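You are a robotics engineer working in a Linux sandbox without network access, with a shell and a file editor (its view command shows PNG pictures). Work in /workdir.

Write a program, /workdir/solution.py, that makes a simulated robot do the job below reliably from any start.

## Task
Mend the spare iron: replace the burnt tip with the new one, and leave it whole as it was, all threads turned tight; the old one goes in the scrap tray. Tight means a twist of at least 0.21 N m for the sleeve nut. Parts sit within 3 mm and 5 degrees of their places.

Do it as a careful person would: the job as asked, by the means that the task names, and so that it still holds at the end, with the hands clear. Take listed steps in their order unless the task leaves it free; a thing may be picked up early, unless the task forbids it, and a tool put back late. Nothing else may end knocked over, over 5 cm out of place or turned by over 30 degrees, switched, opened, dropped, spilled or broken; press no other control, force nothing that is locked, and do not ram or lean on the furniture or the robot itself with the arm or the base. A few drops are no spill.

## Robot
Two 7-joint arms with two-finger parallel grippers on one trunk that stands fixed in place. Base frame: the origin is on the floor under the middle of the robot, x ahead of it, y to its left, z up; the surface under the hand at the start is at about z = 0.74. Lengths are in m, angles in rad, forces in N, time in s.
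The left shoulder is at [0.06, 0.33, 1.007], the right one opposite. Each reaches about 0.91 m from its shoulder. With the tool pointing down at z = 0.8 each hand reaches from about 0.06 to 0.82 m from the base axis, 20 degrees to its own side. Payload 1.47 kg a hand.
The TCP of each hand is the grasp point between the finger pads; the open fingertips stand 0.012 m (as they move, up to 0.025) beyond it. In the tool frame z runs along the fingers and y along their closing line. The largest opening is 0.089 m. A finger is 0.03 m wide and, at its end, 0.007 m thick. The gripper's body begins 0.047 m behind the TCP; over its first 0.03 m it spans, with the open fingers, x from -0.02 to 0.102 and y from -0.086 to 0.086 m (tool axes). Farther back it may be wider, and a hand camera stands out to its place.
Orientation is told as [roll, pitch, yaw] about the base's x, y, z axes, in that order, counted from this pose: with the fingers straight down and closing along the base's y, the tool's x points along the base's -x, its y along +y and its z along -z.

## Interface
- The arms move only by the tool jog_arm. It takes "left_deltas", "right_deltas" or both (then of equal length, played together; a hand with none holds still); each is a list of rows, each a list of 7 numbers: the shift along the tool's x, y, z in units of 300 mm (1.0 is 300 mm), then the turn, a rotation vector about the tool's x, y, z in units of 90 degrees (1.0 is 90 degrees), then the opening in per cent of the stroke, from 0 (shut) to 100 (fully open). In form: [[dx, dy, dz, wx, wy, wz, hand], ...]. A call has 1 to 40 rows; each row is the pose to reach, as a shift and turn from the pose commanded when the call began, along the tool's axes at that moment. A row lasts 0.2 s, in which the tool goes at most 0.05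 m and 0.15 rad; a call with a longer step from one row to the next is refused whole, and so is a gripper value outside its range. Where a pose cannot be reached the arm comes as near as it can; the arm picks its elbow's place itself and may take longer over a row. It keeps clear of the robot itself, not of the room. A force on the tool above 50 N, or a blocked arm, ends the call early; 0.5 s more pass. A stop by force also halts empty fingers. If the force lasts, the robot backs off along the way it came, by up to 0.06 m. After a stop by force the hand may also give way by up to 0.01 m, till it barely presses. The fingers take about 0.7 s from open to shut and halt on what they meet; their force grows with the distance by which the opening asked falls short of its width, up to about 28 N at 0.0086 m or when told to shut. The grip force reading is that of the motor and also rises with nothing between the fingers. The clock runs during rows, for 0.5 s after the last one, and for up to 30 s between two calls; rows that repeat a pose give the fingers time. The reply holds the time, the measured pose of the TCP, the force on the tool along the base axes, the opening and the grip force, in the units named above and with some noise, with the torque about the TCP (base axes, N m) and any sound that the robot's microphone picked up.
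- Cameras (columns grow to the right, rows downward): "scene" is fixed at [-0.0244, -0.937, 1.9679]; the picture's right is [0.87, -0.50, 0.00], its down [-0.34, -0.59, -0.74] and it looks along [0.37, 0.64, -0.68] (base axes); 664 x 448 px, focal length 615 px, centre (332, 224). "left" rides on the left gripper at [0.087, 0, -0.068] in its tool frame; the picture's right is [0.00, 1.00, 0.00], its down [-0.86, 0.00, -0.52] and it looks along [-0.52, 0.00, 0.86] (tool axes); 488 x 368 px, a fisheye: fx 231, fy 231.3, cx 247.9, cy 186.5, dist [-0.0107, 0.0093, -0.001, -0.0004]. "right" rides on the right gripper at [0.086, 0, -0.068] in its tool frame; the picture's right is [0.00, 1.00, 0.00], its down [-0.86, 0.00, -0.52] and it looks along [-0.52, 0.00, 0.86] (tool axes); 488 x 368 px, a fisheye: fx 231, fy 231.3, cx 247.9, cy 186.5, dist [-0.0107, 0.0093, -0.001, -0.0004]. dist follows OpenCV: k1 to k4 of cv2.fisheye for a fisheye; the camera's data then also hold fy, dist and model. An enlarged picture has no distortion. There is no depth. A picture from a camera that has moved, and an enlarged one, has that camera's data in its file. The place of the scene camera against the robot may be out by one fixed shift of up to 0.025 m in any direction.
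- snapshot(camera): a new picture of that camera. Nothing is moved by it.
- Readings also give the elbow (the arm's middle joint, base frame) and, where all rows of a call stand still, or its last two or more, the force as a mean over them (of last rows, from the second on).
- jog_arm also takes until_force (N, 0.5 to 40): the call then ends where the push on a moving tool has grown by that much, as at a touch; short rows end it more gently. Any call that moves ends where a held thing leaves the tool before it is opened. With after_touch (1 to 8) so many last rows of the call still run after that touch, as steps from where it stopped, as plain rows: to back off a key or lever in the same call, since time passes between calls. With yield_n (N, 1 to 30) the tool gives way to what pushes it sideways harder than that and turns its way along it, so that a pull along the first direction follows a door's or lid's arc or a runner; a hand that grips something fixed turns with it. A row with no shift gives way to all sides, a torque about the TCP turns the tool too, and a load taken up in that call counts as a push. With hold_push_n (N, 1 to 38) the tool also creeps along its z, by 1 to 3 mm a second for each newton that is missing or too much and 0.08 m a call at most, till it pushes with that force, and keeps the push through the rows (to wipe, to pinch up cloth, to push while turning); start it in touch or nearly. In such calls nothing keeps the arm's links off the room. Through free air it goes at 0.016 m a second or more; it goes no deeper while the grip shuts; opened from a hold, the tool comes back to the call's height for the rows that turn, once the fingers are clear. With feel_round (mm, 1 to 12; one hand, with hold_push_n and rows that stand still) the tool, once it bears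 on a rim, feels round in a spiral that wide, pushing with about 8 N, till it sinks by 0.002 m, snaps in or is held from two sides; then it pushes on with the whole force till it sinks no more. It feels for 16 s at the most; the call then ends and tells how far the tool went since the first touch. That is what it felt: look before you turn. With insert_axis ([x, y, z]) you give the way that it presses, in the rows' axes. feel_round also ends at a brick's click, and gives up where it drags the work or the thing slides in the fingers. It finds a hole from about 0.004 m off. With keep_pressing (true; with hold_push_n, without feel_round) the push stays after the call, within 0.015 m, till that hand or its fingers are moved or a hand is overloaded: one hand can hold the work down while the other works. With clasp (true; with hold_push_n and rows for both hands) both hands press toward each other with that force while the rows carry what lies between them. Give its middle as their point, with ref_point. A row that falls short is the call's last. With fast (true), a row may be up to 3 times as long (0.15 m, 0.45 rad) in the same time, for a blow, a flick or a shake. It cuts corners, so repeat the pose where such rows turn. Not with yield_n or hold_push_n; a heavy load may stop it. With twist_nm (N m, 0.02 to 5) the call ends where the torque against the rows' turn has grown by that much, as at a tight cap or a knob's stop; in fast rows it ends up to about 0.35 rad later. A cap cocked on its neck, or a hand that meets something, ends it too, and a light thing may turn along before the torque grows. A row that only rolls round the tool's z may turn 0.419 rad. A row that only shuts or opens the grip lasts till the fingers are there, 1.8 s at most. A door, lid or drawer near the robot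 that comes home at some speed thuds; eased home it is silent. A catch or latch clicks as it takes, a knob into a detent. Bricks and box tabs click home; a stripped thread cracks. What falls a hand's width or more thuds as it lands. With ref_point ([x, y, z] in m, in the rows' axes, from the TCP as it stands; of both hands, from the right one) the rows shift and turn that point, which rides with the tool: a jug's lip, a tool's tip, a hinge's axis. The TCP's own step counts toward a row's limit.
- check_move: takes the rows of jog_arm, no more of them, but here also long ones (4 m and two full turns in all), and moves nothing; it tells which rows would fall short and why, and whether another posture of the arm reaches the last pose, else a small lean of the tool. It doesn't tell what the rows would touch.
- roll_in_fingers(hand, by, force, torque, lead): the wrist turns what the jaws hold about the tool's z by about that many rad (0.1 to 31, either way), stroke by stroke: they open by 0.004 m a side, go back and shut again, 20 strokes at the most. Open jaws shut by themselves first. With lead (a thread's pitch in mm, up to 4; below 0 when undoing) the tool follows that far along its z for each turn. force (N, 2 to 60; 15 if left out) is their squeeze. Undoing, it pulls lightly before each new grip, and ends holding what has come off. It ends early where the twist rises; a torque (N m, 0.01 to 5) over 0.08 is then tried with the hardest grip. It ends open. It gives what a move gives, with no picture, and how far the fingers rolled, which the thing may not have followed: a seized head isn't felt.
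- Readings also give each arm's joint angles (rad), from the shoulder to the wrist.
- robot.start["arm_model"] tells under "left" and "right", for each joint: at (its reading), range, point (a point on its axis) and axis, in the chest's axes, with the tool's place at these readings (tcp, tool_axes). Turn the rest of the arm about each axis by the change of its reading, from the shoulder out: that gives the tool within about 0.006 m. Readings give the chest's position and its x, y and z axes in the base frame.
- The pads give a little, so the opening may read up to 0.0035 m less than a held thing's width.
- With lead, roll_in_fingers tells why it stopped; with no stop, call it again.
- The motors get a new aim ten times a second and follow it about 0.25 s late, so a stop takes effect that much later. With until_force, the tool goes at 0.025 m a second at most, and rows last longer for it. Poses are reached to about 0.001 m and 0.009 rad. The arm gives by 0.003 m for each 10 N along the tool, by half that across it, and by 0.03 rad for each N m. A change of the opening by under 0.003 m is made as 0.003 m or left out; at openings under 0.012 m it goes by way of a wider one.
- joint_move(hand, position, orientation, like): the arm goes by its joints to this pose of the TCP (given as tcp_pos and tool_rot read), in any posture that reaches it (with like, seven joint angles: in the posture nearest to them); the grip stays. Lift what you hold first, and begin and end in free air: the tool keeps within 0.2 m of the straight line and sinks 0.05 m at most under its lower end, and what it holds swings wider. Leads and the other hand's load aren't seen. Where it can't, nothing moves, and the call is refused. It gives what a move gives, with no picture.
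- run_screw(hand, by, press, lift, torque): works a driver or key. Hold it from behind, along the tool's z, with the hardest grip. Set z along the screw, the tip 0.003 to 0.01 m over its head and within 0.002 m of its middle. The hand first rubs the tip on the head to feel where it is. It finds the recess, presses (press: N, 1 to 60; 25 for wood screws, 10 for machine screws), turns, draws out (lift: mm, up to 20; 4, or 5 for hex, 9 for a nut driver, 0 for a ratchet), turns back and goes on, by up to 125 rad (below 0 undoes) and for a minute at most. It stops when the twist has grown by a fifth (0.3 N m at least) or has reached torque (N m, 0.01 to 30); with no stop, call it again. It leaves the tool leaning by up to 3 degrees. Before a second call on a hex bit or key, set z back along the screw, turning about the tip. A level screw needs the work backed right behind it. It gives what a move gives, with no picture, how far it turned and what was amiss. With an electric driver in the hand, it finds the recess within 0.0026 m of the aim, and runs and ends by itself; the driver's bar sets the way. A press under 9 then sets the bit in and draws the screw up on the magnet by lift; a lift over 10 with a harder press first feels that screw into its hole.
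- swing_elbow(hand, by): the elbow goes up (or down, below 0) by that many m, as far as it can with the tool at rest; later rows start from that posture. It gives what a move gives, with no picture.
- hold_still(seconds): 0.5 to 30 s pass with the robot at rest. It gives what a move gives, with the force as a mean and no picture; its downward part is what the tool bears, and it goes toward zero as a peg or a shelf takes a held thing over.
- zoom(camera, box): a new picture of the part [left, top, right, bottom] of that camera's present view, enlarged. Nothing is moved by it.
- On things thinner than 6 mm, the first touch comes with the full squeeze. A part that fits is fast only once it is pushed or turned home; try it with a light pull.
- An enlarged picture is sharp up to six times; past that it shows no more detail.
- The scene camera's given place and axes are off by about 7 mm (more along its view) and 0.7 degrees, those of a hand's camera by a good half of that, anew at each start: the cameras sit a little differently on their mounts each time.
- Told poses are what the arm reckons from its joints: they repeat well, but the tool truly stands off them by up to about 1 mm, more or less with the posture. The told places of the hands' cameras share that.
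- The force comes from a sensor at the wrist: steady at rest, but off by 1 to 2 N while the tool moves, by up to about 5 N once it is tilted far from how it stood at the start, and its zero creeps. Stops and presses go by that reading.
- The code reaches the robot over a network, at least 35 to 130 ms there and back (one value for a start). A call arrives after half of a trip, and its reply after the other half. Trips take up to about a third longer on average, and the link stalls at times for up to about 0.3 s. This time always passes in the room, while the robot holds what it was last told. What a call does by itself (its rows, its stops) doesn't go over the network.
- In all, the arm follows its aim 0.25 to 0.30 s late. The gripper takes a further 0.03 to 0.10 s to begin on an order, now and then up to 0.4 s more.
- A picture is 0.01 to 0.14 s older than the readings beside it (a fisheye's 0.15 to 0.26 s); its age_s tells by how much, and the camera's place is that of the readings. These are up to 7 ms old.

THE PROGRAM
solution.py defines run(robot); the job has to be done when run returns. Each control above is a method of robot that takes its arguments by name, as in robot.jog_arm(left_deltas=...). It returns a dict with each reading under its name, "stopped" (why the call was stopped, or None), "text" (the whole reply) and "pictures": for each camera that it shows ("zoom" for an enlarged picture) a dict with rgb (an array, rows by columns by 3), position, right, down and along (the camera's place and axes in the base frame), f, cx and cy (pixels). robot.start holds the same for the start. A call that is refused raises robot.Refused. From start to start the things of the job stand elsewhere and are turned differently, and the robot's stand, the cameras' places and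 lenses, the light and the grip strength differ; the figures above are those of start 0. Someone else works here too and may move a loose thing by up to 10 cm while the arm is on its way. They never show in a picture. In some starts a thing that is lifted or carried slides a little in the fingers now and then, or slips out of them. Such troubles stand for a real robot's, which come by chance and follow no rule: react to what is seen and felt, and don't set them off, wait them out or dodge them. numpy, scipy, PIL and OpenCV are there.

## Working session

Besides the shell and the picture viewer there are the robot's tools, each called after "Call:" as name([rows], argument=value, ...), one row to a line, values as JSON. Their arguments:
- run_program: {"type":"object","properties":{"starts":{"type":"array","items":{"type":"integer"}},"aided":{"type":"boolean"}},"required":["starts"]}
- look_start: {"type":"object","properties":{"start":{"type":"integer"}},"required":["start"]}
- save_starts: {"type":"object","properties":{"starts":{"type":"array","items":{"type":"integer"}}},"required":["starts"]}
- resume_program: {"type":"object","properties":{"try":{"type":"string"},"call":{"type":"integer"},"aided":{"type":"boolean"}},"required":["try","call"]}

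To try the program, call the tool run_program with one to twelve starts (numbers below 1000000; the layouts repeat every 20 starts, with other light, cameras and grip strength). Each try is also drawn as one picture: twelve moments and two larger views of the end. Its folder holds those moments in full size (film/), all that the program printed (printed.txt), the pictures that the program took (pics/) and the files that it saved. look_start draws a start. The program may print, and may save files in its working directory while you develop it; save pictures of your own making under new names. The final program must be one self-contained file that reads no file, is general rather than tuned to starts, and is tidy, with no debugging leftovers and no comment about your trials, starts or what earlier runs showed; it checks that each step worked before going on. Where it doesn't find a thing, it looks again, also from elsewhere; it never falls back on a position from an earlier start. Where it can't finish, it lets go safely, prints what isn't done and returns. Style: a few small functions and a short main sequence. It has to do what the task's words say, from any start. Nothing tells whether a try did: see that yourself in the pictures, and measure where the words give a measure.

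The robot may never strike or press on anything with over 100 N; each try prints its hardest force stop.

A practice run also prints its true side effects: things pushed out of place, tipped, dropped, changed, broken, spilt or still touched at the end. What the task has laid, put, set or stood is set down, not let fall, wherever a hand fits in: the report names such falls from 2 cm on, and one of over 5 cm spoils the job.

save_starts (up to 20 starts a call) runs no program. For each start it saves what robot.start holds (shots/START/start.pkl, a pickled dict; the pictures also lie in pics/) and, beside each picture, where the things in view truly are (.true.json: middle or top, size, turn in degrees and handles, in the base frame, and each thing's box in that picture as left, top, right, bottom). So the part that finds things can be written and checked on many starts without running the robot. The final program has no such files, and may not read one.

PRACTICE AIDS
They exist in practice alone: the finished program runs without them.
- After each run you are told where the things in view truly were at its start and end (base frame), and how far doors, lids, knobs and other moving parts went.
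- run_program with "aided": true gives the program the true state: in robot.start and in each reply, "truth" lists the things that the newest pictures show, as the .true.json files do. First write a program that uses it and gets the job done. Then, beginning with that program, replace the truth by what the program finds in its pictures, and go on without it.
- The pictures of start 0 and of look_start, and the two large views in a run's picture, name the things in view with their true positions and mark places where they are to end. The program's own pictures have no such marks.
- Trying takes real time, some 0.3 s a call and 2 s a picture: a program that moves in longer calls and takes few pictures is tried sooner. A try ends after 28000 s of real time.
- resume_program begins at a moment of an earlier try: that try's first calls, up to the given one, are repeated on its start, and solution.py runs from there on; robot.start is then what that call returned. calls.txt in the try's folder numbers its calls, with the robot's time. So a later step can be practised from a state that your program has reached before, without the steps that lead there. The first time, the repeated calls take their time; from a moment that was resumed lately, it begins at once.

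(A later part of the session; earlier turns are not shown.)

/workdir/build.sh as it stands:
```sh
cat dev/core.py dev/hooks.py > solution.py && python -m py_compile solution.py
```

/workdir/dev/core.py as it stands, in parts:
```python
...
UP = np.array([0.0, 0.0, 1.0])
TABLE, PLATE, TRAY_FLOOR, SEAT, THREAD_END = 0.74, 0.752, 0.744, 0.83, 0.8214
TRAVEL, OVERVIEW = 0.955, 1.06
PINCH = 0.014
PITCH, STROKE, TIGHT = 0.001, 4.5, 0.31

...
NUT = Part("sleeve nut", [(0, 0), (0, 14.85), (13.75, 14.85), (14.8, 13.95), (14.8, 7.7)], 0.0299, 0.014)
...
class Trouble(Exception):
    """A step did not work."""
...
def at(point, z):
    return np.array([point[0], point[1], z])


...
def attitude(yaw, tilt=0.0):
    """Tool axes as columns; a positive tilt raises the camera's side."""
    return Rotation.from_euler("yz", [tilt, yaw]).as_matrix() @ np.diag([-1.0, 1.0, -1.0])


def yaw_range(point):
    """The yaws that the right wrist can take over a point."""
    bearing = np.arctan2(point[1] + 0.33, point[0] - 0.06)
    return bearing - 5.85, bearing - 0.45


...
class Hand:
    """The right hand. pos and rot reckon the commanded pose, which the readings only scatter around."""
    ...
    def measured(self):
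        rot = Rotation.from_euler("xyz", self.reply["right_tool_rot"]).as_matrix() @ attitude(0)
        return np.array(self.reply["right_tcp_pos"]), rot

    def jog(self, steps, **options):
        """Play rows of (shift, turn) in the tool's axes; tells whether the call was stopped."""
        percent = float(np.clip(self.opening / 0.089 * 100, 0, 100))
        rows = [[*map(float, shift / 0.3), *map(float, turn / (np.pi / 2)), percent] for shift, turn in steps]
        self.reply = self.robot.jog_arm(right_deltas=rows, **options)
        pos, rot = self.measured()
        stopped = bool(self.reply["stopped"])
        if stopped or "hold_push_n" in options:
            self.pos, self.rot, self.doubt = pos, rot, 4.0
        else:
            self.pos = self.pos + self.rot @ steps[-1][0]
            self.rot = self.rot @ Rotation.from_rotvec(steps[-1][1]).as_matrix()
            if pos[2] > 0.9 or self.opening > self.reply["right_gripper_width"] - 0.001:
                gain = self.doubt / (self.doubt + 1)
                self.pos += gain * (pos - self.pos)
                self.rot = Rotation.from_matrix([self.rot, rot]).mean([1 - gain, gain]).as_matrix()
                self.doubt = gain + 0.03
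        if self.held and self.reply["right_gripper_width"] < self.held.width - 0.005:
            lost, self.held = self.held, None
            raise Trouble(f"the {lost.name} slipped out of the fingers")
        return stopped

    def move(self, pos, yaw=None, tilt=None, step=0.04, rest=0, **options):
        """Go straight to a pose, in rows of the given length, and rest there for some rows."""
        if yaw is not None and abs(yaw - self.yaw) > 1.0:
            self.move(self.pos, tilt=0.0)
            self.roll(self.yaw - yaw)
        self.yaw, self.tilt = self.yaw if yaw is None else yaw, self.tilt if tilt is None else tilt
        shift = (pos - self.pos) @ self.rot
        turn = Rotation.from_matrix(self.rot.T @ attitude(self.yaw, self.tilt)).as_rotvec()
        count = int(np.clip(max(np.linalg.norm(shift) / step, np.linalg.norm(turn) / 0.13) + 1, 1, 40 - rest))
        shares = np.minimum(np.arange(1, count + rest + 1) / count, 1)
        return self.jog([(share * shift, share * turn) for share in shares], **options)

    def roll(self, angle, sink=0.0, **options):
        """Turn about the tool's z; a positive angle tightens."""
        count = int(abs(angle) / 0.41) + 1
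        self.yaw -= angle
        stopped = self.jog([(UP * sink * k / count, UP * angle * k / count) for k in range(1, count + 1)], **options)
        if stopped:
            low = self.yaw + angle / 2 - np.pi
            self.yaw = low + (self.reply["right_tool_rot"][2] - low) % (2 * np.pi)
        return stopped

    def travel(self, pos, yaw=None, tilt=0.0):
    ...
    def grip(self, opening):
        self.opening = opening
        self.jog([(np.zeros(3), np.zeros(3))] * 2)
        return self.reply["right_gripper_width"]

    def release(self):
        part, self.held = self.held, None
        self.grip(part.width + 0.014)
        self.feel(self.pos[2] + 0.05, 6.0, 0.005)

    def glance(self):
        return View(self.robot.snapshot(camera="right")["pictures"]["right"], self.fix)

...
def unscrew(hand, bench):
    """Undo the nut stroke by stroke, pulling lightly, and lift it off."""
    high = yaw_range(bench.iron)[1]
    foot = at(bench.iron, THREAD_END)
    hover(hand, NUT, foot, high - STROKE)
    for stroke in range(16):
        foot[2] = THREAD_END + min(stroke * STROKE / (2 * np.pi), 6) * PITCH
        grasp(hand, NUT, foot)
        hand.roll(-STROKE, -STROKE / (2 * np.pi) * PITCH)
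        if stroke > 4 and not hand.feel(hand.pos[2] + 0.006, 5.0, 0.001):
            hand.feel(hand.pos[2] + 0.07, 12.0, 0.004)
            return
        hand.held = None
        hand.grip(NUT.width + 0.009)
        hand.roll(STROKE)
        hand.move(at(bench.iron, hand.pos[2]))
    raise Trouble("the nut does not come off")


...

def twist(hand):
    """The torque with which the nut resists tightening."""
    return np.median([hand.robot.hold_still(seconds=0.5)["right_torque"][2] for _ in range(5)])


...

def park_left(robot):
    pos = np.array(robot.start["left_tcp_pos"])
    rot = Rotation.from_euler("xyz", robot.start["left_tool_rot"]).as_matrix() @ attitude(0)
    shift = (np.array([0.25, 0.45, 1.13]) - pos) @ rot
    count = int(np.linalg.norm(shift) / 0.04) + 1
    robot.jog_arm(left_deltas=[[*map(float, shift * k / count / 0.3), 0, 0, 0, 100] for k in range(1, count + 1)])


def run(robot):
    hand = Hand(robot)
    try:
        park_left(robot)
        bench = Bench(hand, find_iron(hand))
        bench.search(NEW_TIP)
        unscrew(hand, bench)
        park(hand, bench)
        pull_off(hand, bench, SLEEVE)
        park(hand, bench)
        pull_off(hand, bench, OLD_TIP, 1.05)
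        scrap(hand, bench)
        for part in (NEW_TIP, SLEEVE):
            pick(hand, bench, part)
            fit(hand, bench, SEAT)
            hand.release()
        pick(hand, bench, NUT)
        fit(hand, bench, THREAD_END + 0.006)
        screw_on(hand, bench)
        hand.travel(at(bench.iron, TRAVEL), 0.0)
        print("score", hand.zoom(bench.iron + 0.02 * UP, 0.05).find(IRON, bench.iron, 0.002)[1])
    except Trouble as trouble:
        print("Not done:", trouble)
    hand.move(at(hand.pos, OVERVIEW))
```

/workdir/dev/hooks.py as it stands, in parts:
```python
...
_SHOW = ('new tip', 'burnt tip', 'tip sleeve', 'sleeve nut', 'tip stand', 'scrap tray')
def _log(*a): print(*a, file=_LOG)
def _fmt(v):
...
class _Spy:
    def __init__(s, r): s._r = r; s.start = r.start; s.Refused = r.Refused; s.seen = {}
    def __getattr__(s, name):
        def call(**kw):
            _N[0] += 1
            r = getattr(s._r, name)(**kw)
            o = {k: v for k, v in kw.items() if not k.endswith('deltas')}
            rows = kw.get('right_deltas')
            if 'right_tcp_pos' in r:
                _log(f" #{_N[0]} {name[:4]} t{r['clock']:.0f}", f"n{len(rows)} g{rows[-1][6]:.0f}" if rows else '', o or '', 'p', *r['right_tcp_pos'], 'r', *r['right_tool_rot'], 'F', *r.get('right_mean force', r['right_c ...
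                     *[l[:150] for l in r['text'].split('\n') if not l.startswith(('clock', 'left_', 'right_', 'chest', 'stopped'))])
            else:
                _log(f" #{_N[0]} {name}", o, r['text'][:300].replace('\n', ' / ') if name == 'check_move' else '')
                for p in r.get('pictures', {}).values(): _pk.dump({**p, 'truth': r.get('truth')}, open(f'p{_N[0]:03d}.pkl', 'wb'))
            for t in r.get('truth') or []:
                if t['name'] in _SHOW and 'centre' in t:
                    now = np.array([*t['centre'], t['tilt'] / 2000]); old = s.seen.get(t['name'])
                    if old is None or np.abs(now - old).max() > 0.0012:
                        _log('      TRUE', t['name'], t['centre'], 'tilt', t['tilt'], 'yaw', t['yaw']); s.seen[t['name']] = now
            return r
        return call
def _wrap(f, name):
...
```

View /workdir/runs/010_start0/film.png

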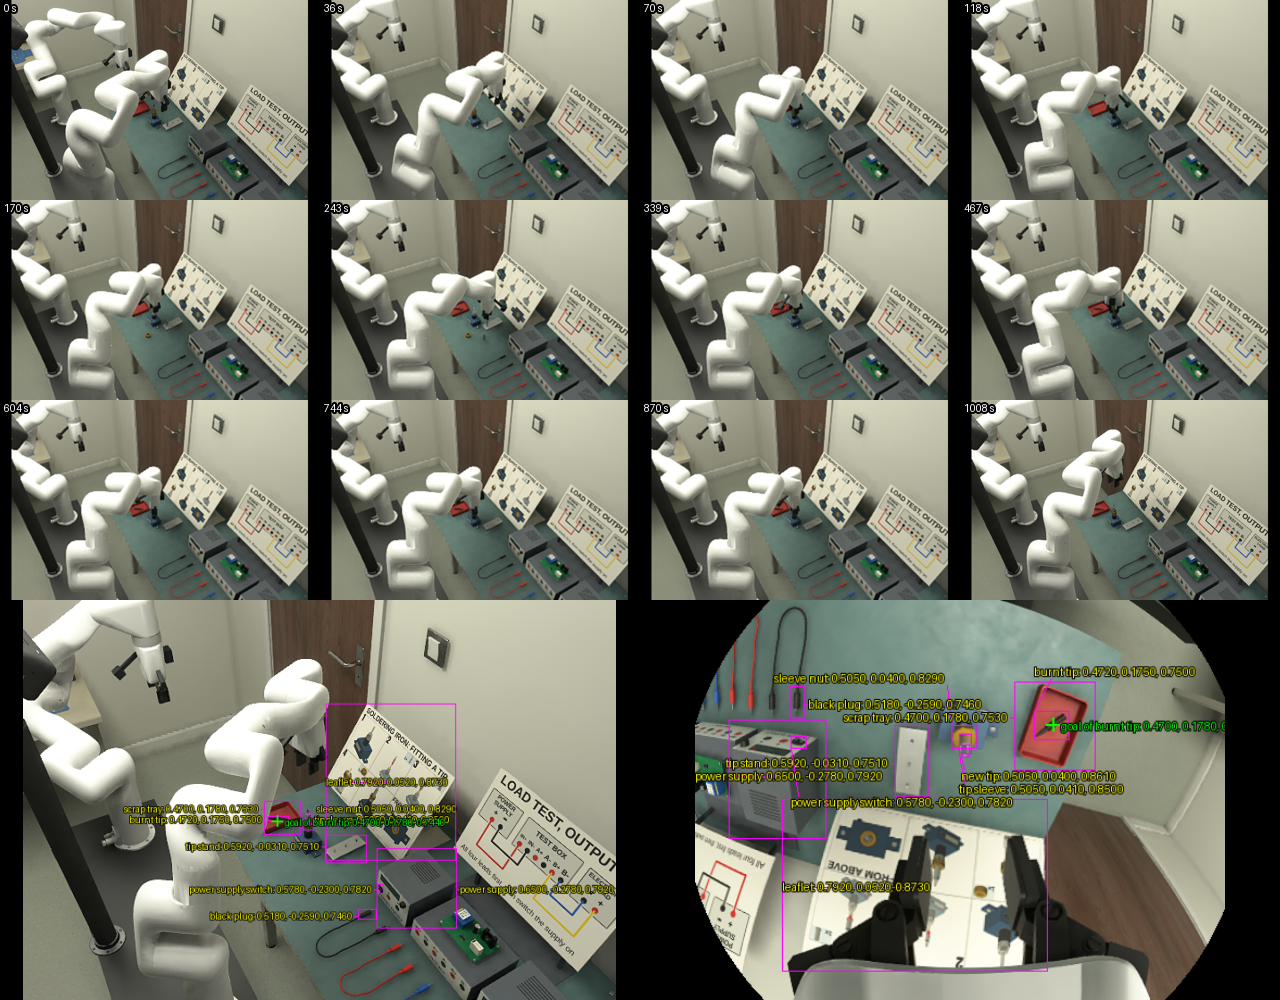

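```bash
cd /workdir; sed -n 228,234p runs/010_start0/calls.txt | cut -c1-150; cat dev/core.py > solution.py; cat >> solution.py <<'E'

def run(robot):
    hand=Hand.__new__(Hand); hand.robot=robot; hand.reply=robot.start; hand.pos,hand.rot=hand.measured(); hand.yaw=0.246; hand.tilt=0; hand.opening=0.026; hand.doubt=0.2; hand.held=None
    f=open('log.txt','w',buffering=1)
    def show(tag):
        r=hand.reply; n=[t for t in r['truth'] if t['name']=='sleeve nut' and 'centre' in t]
        print(tag,'handyaw',round(np.degrees(r['right_tool_rot'][2])),'nut',n and n[0]['yaw'],'T',r['right_torque'][2],'stop',bool(r['stopped']),file=f)
    def slow(a,step,**k):
        n=int(abs(a)/step); s=hand.jog([(np.zeros(3),UP*a*i/n) for i in range(1,n+1)],**k); return s
    def regrip():
        hand.grip(0.039); hand.grip(0)
    show('start'); hand.roll(1.7); show('run')
    for t in (0.08,0.12,0.16,0.2,0.2,0.25,0.25,0.3,0.3,0.35,0.35):
        regrip(); slow(0.8,0.04,twist_nm=t); show(f'tw{t}')
    hand.grip(0.039); show('open')
    for t in (0.1,0.15,0.2,0.25,0.3,0.35):
        regrip(); slow(-0.4,0.04,twist_nm=t); show(f'undo{t}')
    regrip(); slow(-1.5,0.1); show('undone'); hand.grip(0.039)
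    hand.reply=robot.roll_in_fingers(hand='right',by=8,force=20,torque=0.3,lead=1); show('rif'); print(hand.reply['stopped'],hand.reply['text'][-500:],hand.reply['clock'],file=f)
    hand.reply=robot.roll_in_fingers(hand='right',by=2,force=30,torque=0.3,lead=1); show('rif'); print(hand.reply['stopped'],hand.reply['text'][-300:],hand.reply['clock'],file=f)
E
```

```text
228 403.5 s jog_arm
229 406.2 s jog_arm
230 407.1 s jog_arm
231 408.2 s jog_arm
232 410.3 s jog_arm
233 411.5 s jog_arm
234 412.6 s hold_still
```

Call:
resume_program(try="010_start0", call=231, aided=true)

```text
start 0: the program ran to its end; ended at 516 s after 59 calls; force stops 0; side effects: none; picture: runs/011_start0/film.png
truly, at the start (base frame, m): new tip middle [0.552, -0.034, 0.783], turned -87.0 degrees; tip sleeve middle [0.505, 0.04, 0.851], turned -90.0 degrees; sleeve nut middle [0.505, 0.04, 0.829], turned -90.0 degrees; burnt tip middle [0.505, 0.04, 0.861], turned -90.0 degrees; scrap tray top [0.47, 0.178, 0.744], turned -90.0 degrees; scrap tray middle [0.47, 0.178, 0.753], turned -90.0 degrees; power supply switch middle [0.578, -0.23, 0.782], turned to -12.0 degrees (shut -12.0, open 12.0); black plug middle [0.518, -0.259, 0.746], turned -90.0 degrees; tip stand middle [0.592, -0.031, 0.751], turned 3.0 degrees; black test lead middle [0.416, -0.29, 0.743]; power supply middle [0.65, -0.278, 0.792], turned -90.0 degrees; black plug middle [0.524, -0.321, 0.746], turned -90.0 degrees; red plug middle [0.525, -0.382, 0.746], turned -90.0 degrees; red test lead middle [0.417, -0.412, 0.743]; leaflet middle [0.792, 0.052, 0.873], turned -89.0 degrees
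truly, at the end (base frame, m): new tip middle [0.505, 0.04, 0.861], turned 163.0 degrees; tip sleeve middle [0.505, 0.04, 0.85], turned -79.0 degrees; sleeve nut middle [0.505, 0.04, 0.829], turned 24.0 degrees; burnt tip middle [0.472, 0.175, 0.75], turned -126.0 degrees; scrap tray top [0.47, 0.178, 0.744], turned -90.0 degrees; tip stand middle [0.592, -0.031, 0.751], turned 3.0 degrees; scrap tray middle [0.47, 0.178, 0.753], turned -90.0 degrees; leaflet middle [0.792, 0.052, 0.873], turned -89.0 degrees; power supply switch middle [0.578, -0.23, 0.782], turned to -12.0 degrees (shut -12.0, open 12.0); black plug middle [0.518, -0.259, 0.746], turned -90.0 degrees; power supply middle [0.65, -0.278, 0.792], turned -90.0 degrees; black test lead middle [0.416, -0.29, 0.743]; black plug middle [0.524, -0.321, 0.746], turned -90.0 degrees; red plug middle [0.525, -0.382, 0.746], turned -90.0 degrees
truly, parts that move: power supply switch turns from -12 (shut) to 12 (open) degrees: -12 at the start, -12 to -12 on the way, -12 at the end
```

```bash
cd /workdir; cat runs/011_start0/log.txt; awk '/>> fit/{f=1} /screw_on/{f=0} f' runs/010_start0/log.txt | grep '^ #\|fit\|find' | sed 's/right joints allow.*//' | cut -c1-165 | head -36
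```

```text
start handyaw 14 nut -168.0 T -0.02 stop False
run handyaw -84 nut 94.0 T 0.04 stop False
tw0.08 handyaw -88 nut 89.0 T -0.04 stop True
tw0.12 handyaw -122 nut 55.0 T -0.08 stop True
tw0.16 handyaw -126 nut 51.0 T -0.11 stop True
tw0.2 handyaw -137 nut 40.0 T -0.2 stop True
tw0.2 handyaw -137 nut 40.0 T -0.21 stop True
tw0.25 handyaw -139 nut 36.0 T -0.2 stop True
tw0.25 handyaw -139 nut 34.0 T -0.18 stop True
tw0.3 handyaw -140 nut 32.0 T -0.17 stop True
tw0.3 handyaw -140 nut 31.0 T -0.13 stop True
tw0.35 handyaw -166 nut 29.0 T -0.28 stop True
tw0.35 handyaw -167 nut 28.0 T -0.3 stop True
open handyaw -167 nut 28.0 T -0.01 stop False
undo0.1 handyaw -166 nut 29.0 T 0.24 stop True
undo0.15 handyaw -166 nut 29.0 T 0.3 stop True
undo0.2 handyaw -165 nut 30.0 T 0.32 stop True
undo0.25 handyaw -164 nut 31.0 T 0.33 stop True
undo0.3 handyaw -162 nut 33.0 T 0.25 stop True
undo0.35 handyaw -140 nut 55.0 T -0.09 stop False
undone handyaw -54 nut 141.0 T -0.03 stop False
rif handyaw -111 nut 24.0 T -0.01 stop True
the twist at the wrist rose to the torque asked for tool_rot: [0.002, 0.002, -1.937]
right_contact_force: [-0.2, -0.7, -0.1]
right_mean force: [-0.13, -0.66, -0.06]
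right_torque: [0.09, -0.02, -0.01]
right_gripper_width: 0.0444
right_grasp_force: 0.1
right_joint angles: [1.154, 0.55, -0.545, 1.73, 0.337, 0.955, -0.728]
right_elbow: [0.162, -0.166, 1.233]
chest position: [0.0001, -0.0, 1.007]
chest axes: [[1.0, 0.0, 0.0], [0.0, 1.0, 0.0], [0.0, 0.0, 1.0]]
fingers rolled: 1.902
strokes: 3
stopped: the twist at the wrist rose to the torque asked for 504.1
rif handyaw -112 nut 24.0 T 0.0 stop True
the twist at the wrist rose to the torque asked for joint angles: [1.143, 0.545, -0.531, 1.731, 0.326, 0.951, -0.695]
right_elbow: [0.1631, -0.1679, 1.2339]
chest position: [0.0001, -0.0, 1.007]
chest axes: [[1.0, 0.0, 0.0], [0.0, 1.0, 0.0], [0.0, 0.0, 1.0]]
fingers rolled: 0.017
strokes: 2
stopped: the twist at the wrist rose to the torque asked for 516.1
>> fit 0.83
 #151 jog_ t251 n4 g0  p 0.5511 -0.0335 0.9551 r 0.002 0.003 2.18 F 0.0 -0.4 -1.1 T 0.0 w 0.0107 27.8 q7 1.342  
 #152 jog_ t252 n1 g0  p 0.5514 -0.0332 0.9552 r 0.0 0.003 2.18 F -0.1 -0.2 -0.4 T -0.01 w 0.0107 27.4 q7 1.342  
 #153 jog_ t255 n11 g0  p 0.5516 -0.0327 0.9552 r 0.007 -0.001 0.243 F -0.3 -0.3 -0.6 T 0.0 w 0.0107 27.7 q7 -2.854  
 #154 jog_ t256 n5 g0  p 0.5055 0.0408 0.955 r 0.005 0.0 0.245 F -0.23 -0.18 -0.27 T 0.0 w 0.0107 28.1 q7 -2.688  
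 #155 jog_ t257 n2 g0  p 0.5054 0.0408 0.9448 r -0.002 -0.005 0.244 F 0.3 -0.5 -0.1 T 0.01 w 0.0107 28.1 q7 -2.679  
 #156 jog_ t262 n32 g0 {'until_force': 4.0} p 0.5056 0.0402 0.9023 r -0.003 -0.003 0.244 F -1.0 -0.4 -0.3 T 0.0 w 0.0107 27.7 q7 -2.677 | stopped in row 19 (right ha
 #157 jog_ t266 n3 g0 {'hold_push_n': 6, 'feel_round': 4} p 0.5057 0.0396 0.8706 r 0.005 -0.002 0.243 F -0.82 -0.66 1.63 T -0.01 w 0.0107 28.0 q7 -2.681 | stopped in
 #158 jog_ t267 n2 g0 {'until_force': 4.0} p 0.5058 0.0396 0.8706 r 0.005 -0.002 0.243 F 0.0 -0.2 0.3 T -0.01 w 0.0107 28.0 q7 -2.681 | stopped in row 2 (right hand)
 #159 jog_ t269 n2 g28  p 0.5058 0.0396 0.8706 r 0.005 -0.002 0.243 F -0.05 -0.17 0.18 T -0.02 w 0.0249 0.0 q7 -2.681  
 #160 jog_ t271 n11 g28 {'until_force': 6.0} p 0.5055 0.0401 0.9214 r 0.0 0.003 0.244 F 0.2 -0.3 -0.3 T -0.01 w 0.0252 0.1 q7 -2.676  
 #161 jog_ t273 n1 g39  p 0.5062 0.0399 0.954 r 0.0 0.003 0.244 F 0.0 -0.3 0.2 T -0.01 w 0.0339 0.0 q7 -2.677  
 #162 jog_ t276 n6 g39  p 0.4876 -0.108 0.9555 r -0.003 -0.003 0.028 F -0.11 -0.79 0.03 T -0.01 w 0.0339 0.1 q7 -2.686  
 #163 jog_ t278 n7 g39  p 0.4877 -0.1077 0.8211 r -0.003 -0.003 0.028 F -0.03 -0.44 -0.31 T -0.01 w 0.0339 0.0 q7 -2.683  
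 #164 zoom {'camera': 'right', 'box': [183, 131, 317, 265]} 
<< find ([0.4883, -0.1076, 0.74],0.6016) 
 #165 jog_ t278 n1 g39  p 0.4891 -0.1074 0.8217 r -0.002 -0.003 0.028 F -0.3 -0.6 -0.1 T -0.01 w 0.0339 0.1 q7 -2.683  
 #166 jog_ t281 n9 g39 {'until_force': 4.0} p 0.4883 -0.1071 0.7781 r -0.003 -0.003 0.028 F -0.3 -0.4 -0.2 T 0.0 w 0.0339 0.0 q7 -2.697  
 #167 jog_ t282 n2 g0  p 0.4884 -0.1075 0.7781 r 0.002 0.004 0.028 F -0.02 -0.37 -0.1 T 0.0 w 0.0145 28.4 q7 -2.709  
 #168 jog_ t284 n6 g0 {'until_force': 12.0} p 0.4886 -0.1074 0.798 r 0.002 0.004 0.028 F -0.4 -0.7 -0.4 T -0.01 w 0.0145 27.3 q7 -2.705  
>> fit 0.83
 #169 jog_ t286 n4 g0  p 0.4883 -0.1081 0.9549 r 0.002 0.004 0.028 F 0.0 -0.7 -0.2 T -0.01 w 0.0145 28.6 q7 -2.695  
 #170 jog_ t287 n6 g0  p 0.5053 0.0406 0.9549 r 0.002 0.0 0.246 F 0.05 0.06 -0.18 T 0.0 w 0.0145 27.7 q7 -2.681  
 #171 jog_ t288 n2 g0  p 0.5056 0.0405 0.9456 r 0.002 -0.002 0.246 F -0.2 -0.5 -0.5 T 0.0 w 0.0145 27.7 q7 -2.679  
 #172 jog_ t296 n33 g0 {'until_force': 4.0} p 0.5058 0.0405 0.8676 r 0.002 0.0 0.246 F 0.0 -0.4 0.5 T 0.01 w 0.0145 27.8 q7 -2.67 | stopped in row 33 (right hand): t
 #173 jog_ t297 n2 g32  p 0.5058 0.0405 0.8675 r 0.002 0.0 0.246 F -0.18 -0.35 0.17 T 0.0 w 0.0284 0.1 q7 -2.67  
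 #174 jog_ t300 n11 g32 {'until_force': 6.0} p 0.5058 0.0401 0.9175 r 0.002 -0.002 0.246 F -0.2 -0.4 -0.1 T 0.0 w 0.0287 0.1 q7 -2.672  
 #175 jog_ t301 n1 g56  p 0.5057 0.0409 0.9554 r -0.004 0.005 0.246 F 0.1 -0.4 0.2 T 0.0 w 0.0496 0.1 q7 -2.669  
 #176 jog_ t302 n1 g56  p 0.5057 0.0409 0.9551 r -0.004 0.005 0.246 F -0.1 -0.4 0.1 T 0.0 w 0.0496 0.0 q7 -2.669  
 #177 jog_ t305 n13 g56  p 0.5056 0.0405 0.9555 r 0.001 0.0 1.302 F -0.5 -0.6 -0.4 T 0.0 w 0.0496 0.0 q7 2.34  
 #178 jog_ t307 n5 g56  p 0.4235 -0.0393 0.955 r 0.002 0.0 1.304 F -0.37 -0.87 0.0 T 0.0 w 0.0496 0.0 q7 2.51  
 #179 jog_ t309 n8 g56  p 0.423 -0.0396 0.7948 r -0.003 0.0 1.304 F -0.18 -0.37 -0.31 T 0.0 w 0.0496 0.1 q7 2.272  
 #180 zoom {'camera': 'right', 'box': [172, 146, 327, 301]} 
<< find ([0.4241, -0.0387, 0.74],0.6844) 
 #181 jog_ t310 n1 g56  p 0.4237 -0.0388 0.7948 r -0.003 0.0 1.304 F -0.4 -0.4 0.1 T -0.01 w 0.0496 0.1 q7 2.272  
 #182 jog_ t312 n6 g56 {'until_force': 4.0} p 0.4238 -0.0385 0.7674 r -0.003 0.002 1.306 F -0.4 -0.3 0.6 T 0.0 w 0.0496 0.1 q7 2.22  
```

```bash
cd /workdir; python - <<'E'
s=open('dev/core.py').read()
a=s.index('def twist(hand):'); b=s.index('def park_left')
s=s[:a]+'''def tighten(hand):
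    """Turn the nut home; it is tight once the full torque is met twice, the second time at once."""
    for again in range(2):
        hand.reply = hand.robot.roll_in_fingers(hand="right", by=2.0, force=30, torque=TIGHT, lead=PITCH * 1000)
        hand.resync()
        if "rose to the torque" not in (hand.reply["stopped"] or ""):
            return False
    return True


def screw_on(hand, bench):
    """Run the nut down with a light grip, then tighten it."""
    high = yaw_range(bench.iron)[1]
    hand.held = None
    for stroke in range(14):
        hand.grip(NUT.width - 0.004)
        if hand.roll(STROKE, STROKE / (2 * np.pi) * PITCH, twist_nm=0.12) and tighten(hand):
            hand.held = NUT
            return hand.release()
        hand.grip(NUT.width + 0.009)
        hand.move(at(bench.iron, max(hand.pos[2], THREAD_END + NUT.grip + PINCH)), high)
    raise Trouble("the nut does not get tight")


'''+s[b:]
s=s.replace("PITCH, STROKE, TIGHT = 0.001, 4.5, 0.31","PITCH, STROKE, TIGHT = 0.001, 4.5, 0.3")
s=s.replace('''    def jog(self, steps, **options):''','''    def resync(self):
        """Take the readings for the commanded pose, after a call that chose its own end."""
        (self.pos, self.rot), self.doubt = self.measured(), 4.0
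        wrist = self.reply["right_joint angles"][6]
        rough = np.mean(yaw_range(self.pos)) - wrist
        self.yaw = rough + (self.reply["right_tool_rot"][2] - rough + np.pi) % (2 * np.pi) - np.pi

    def jog(self, steps, **options):''')
s=s.replace("            self.pos, self.rot, self.doubt = pos, rot, 4.0\n","            self.resync()\n")
s=s.replace('''        stopped = self.jog([(UP * sink * k / count, UP * angle * k / count) for k in range(1, count + 1)], **options)
        if stopped:
            low = self.yaw + angle / 2 - np.pi
            self.yaw = low + (self.reply["right_tool_rot"][2] - low) % (2 * np.pi)
        return stopped
''','''        return self.jog([(UP * sink * k / count, UP * angle * k / count) for k in range(1, count + 1)], **options)
''')
s=s.replace('''            self.move(self.pos, tilt=0.0)
''','''            if self.tilt:
                self.move(self.pos, tilt=0.0)
''')
s=s.replace('''        hand.roll(STROKE)
        hand.move(at(bench.iron, hand.pos[2]))
''','''        hand.move(at(bench.iron, hand.pos[2]), high - STROKE)
''')
s=s.replace('''    hand.move(at(hand.pos, OVERVIEW))
''','''    hand.move(at(hand.pos, OVERVIEW))
    hand.glance()
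''')
open('dev/core.py','w').write(s)
s=open('dev/hooks.py').read()
s=s.replace("('clock', 'left_', 'right_', 'chest', 'stopped')","('clock', 'left_', 'right', 'chest', 'stopped')")
a=s.index("                    now = np.array"); b=s.index("            return r\n        return call")
s=s[:a]+'''                    c = np.array(t['centre']); tag = 'TRUE'
                    if 'right_tcp_pos' not in r:
                        if s.inhand == t['name']: continue
                    elif t['name'] in _SHOW[:4] and np.linalg.norm(c - r['right_tcp_pos']) < 0.035 and r['right_grasp_force'] > 15 and abs(r['right_gripper_width'] - _W[t['name']]) < 0.003:
                        c = ((c - r['right_tcp_pos']) @ Rotation.from_euler('xyz', r['right_tool_rot']).as_matrix() @ attitude(0)).round(4); tag = 'HELD'; s.inhand = t['name']
                    elif s.inhand == t['name']: s.inhand = None
                    now = np.array([*c, t['tilt'] / 1500]); old = s.seen.get((tag, t['name']))
                    if old is None or np.abs(now - old).max() > 0.0018:
                        _log('     ', tag, t['name'], c.tolist(), 'tilt', t['tilt'], 'yaw', t['yaw']); s.seen[tag, t['name']] = now
'''+s[b:]
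s=s.replace("s.seen = {}","s.seen = {}; s.inhand = None").replace("def _log(","_W = {'new tip': .0107, 'burnt tip': .0107, 'tip sleeve': .0145, 'sleeve nut': .0299}\ndef _log(")
open('dev/hooks.py','w').write(s)
E
sh build.sh; python - <<'E'
import sys; sys.path.insert(0,'/workdir/dev')
from core import *
for p,q,y in [((.505,.04),-2.854,.244),((.505,.04),1.53,2.027),((.4235,-.039),2.51,1.304),((.4235,-.039),2.22,1.304)]:
    r=np.mean(yaw_range(p))-q; print(r, r+(y-r+np.pi)%(2*np.pi)-np.pi)
E
```

```text
0.3976320819576422 0.24399999999999977
-3.986367918042358 -4.256185307179585
-4.984923656145556 -4.979185307179586
-4.694923656145556 -4.979185307179585
```

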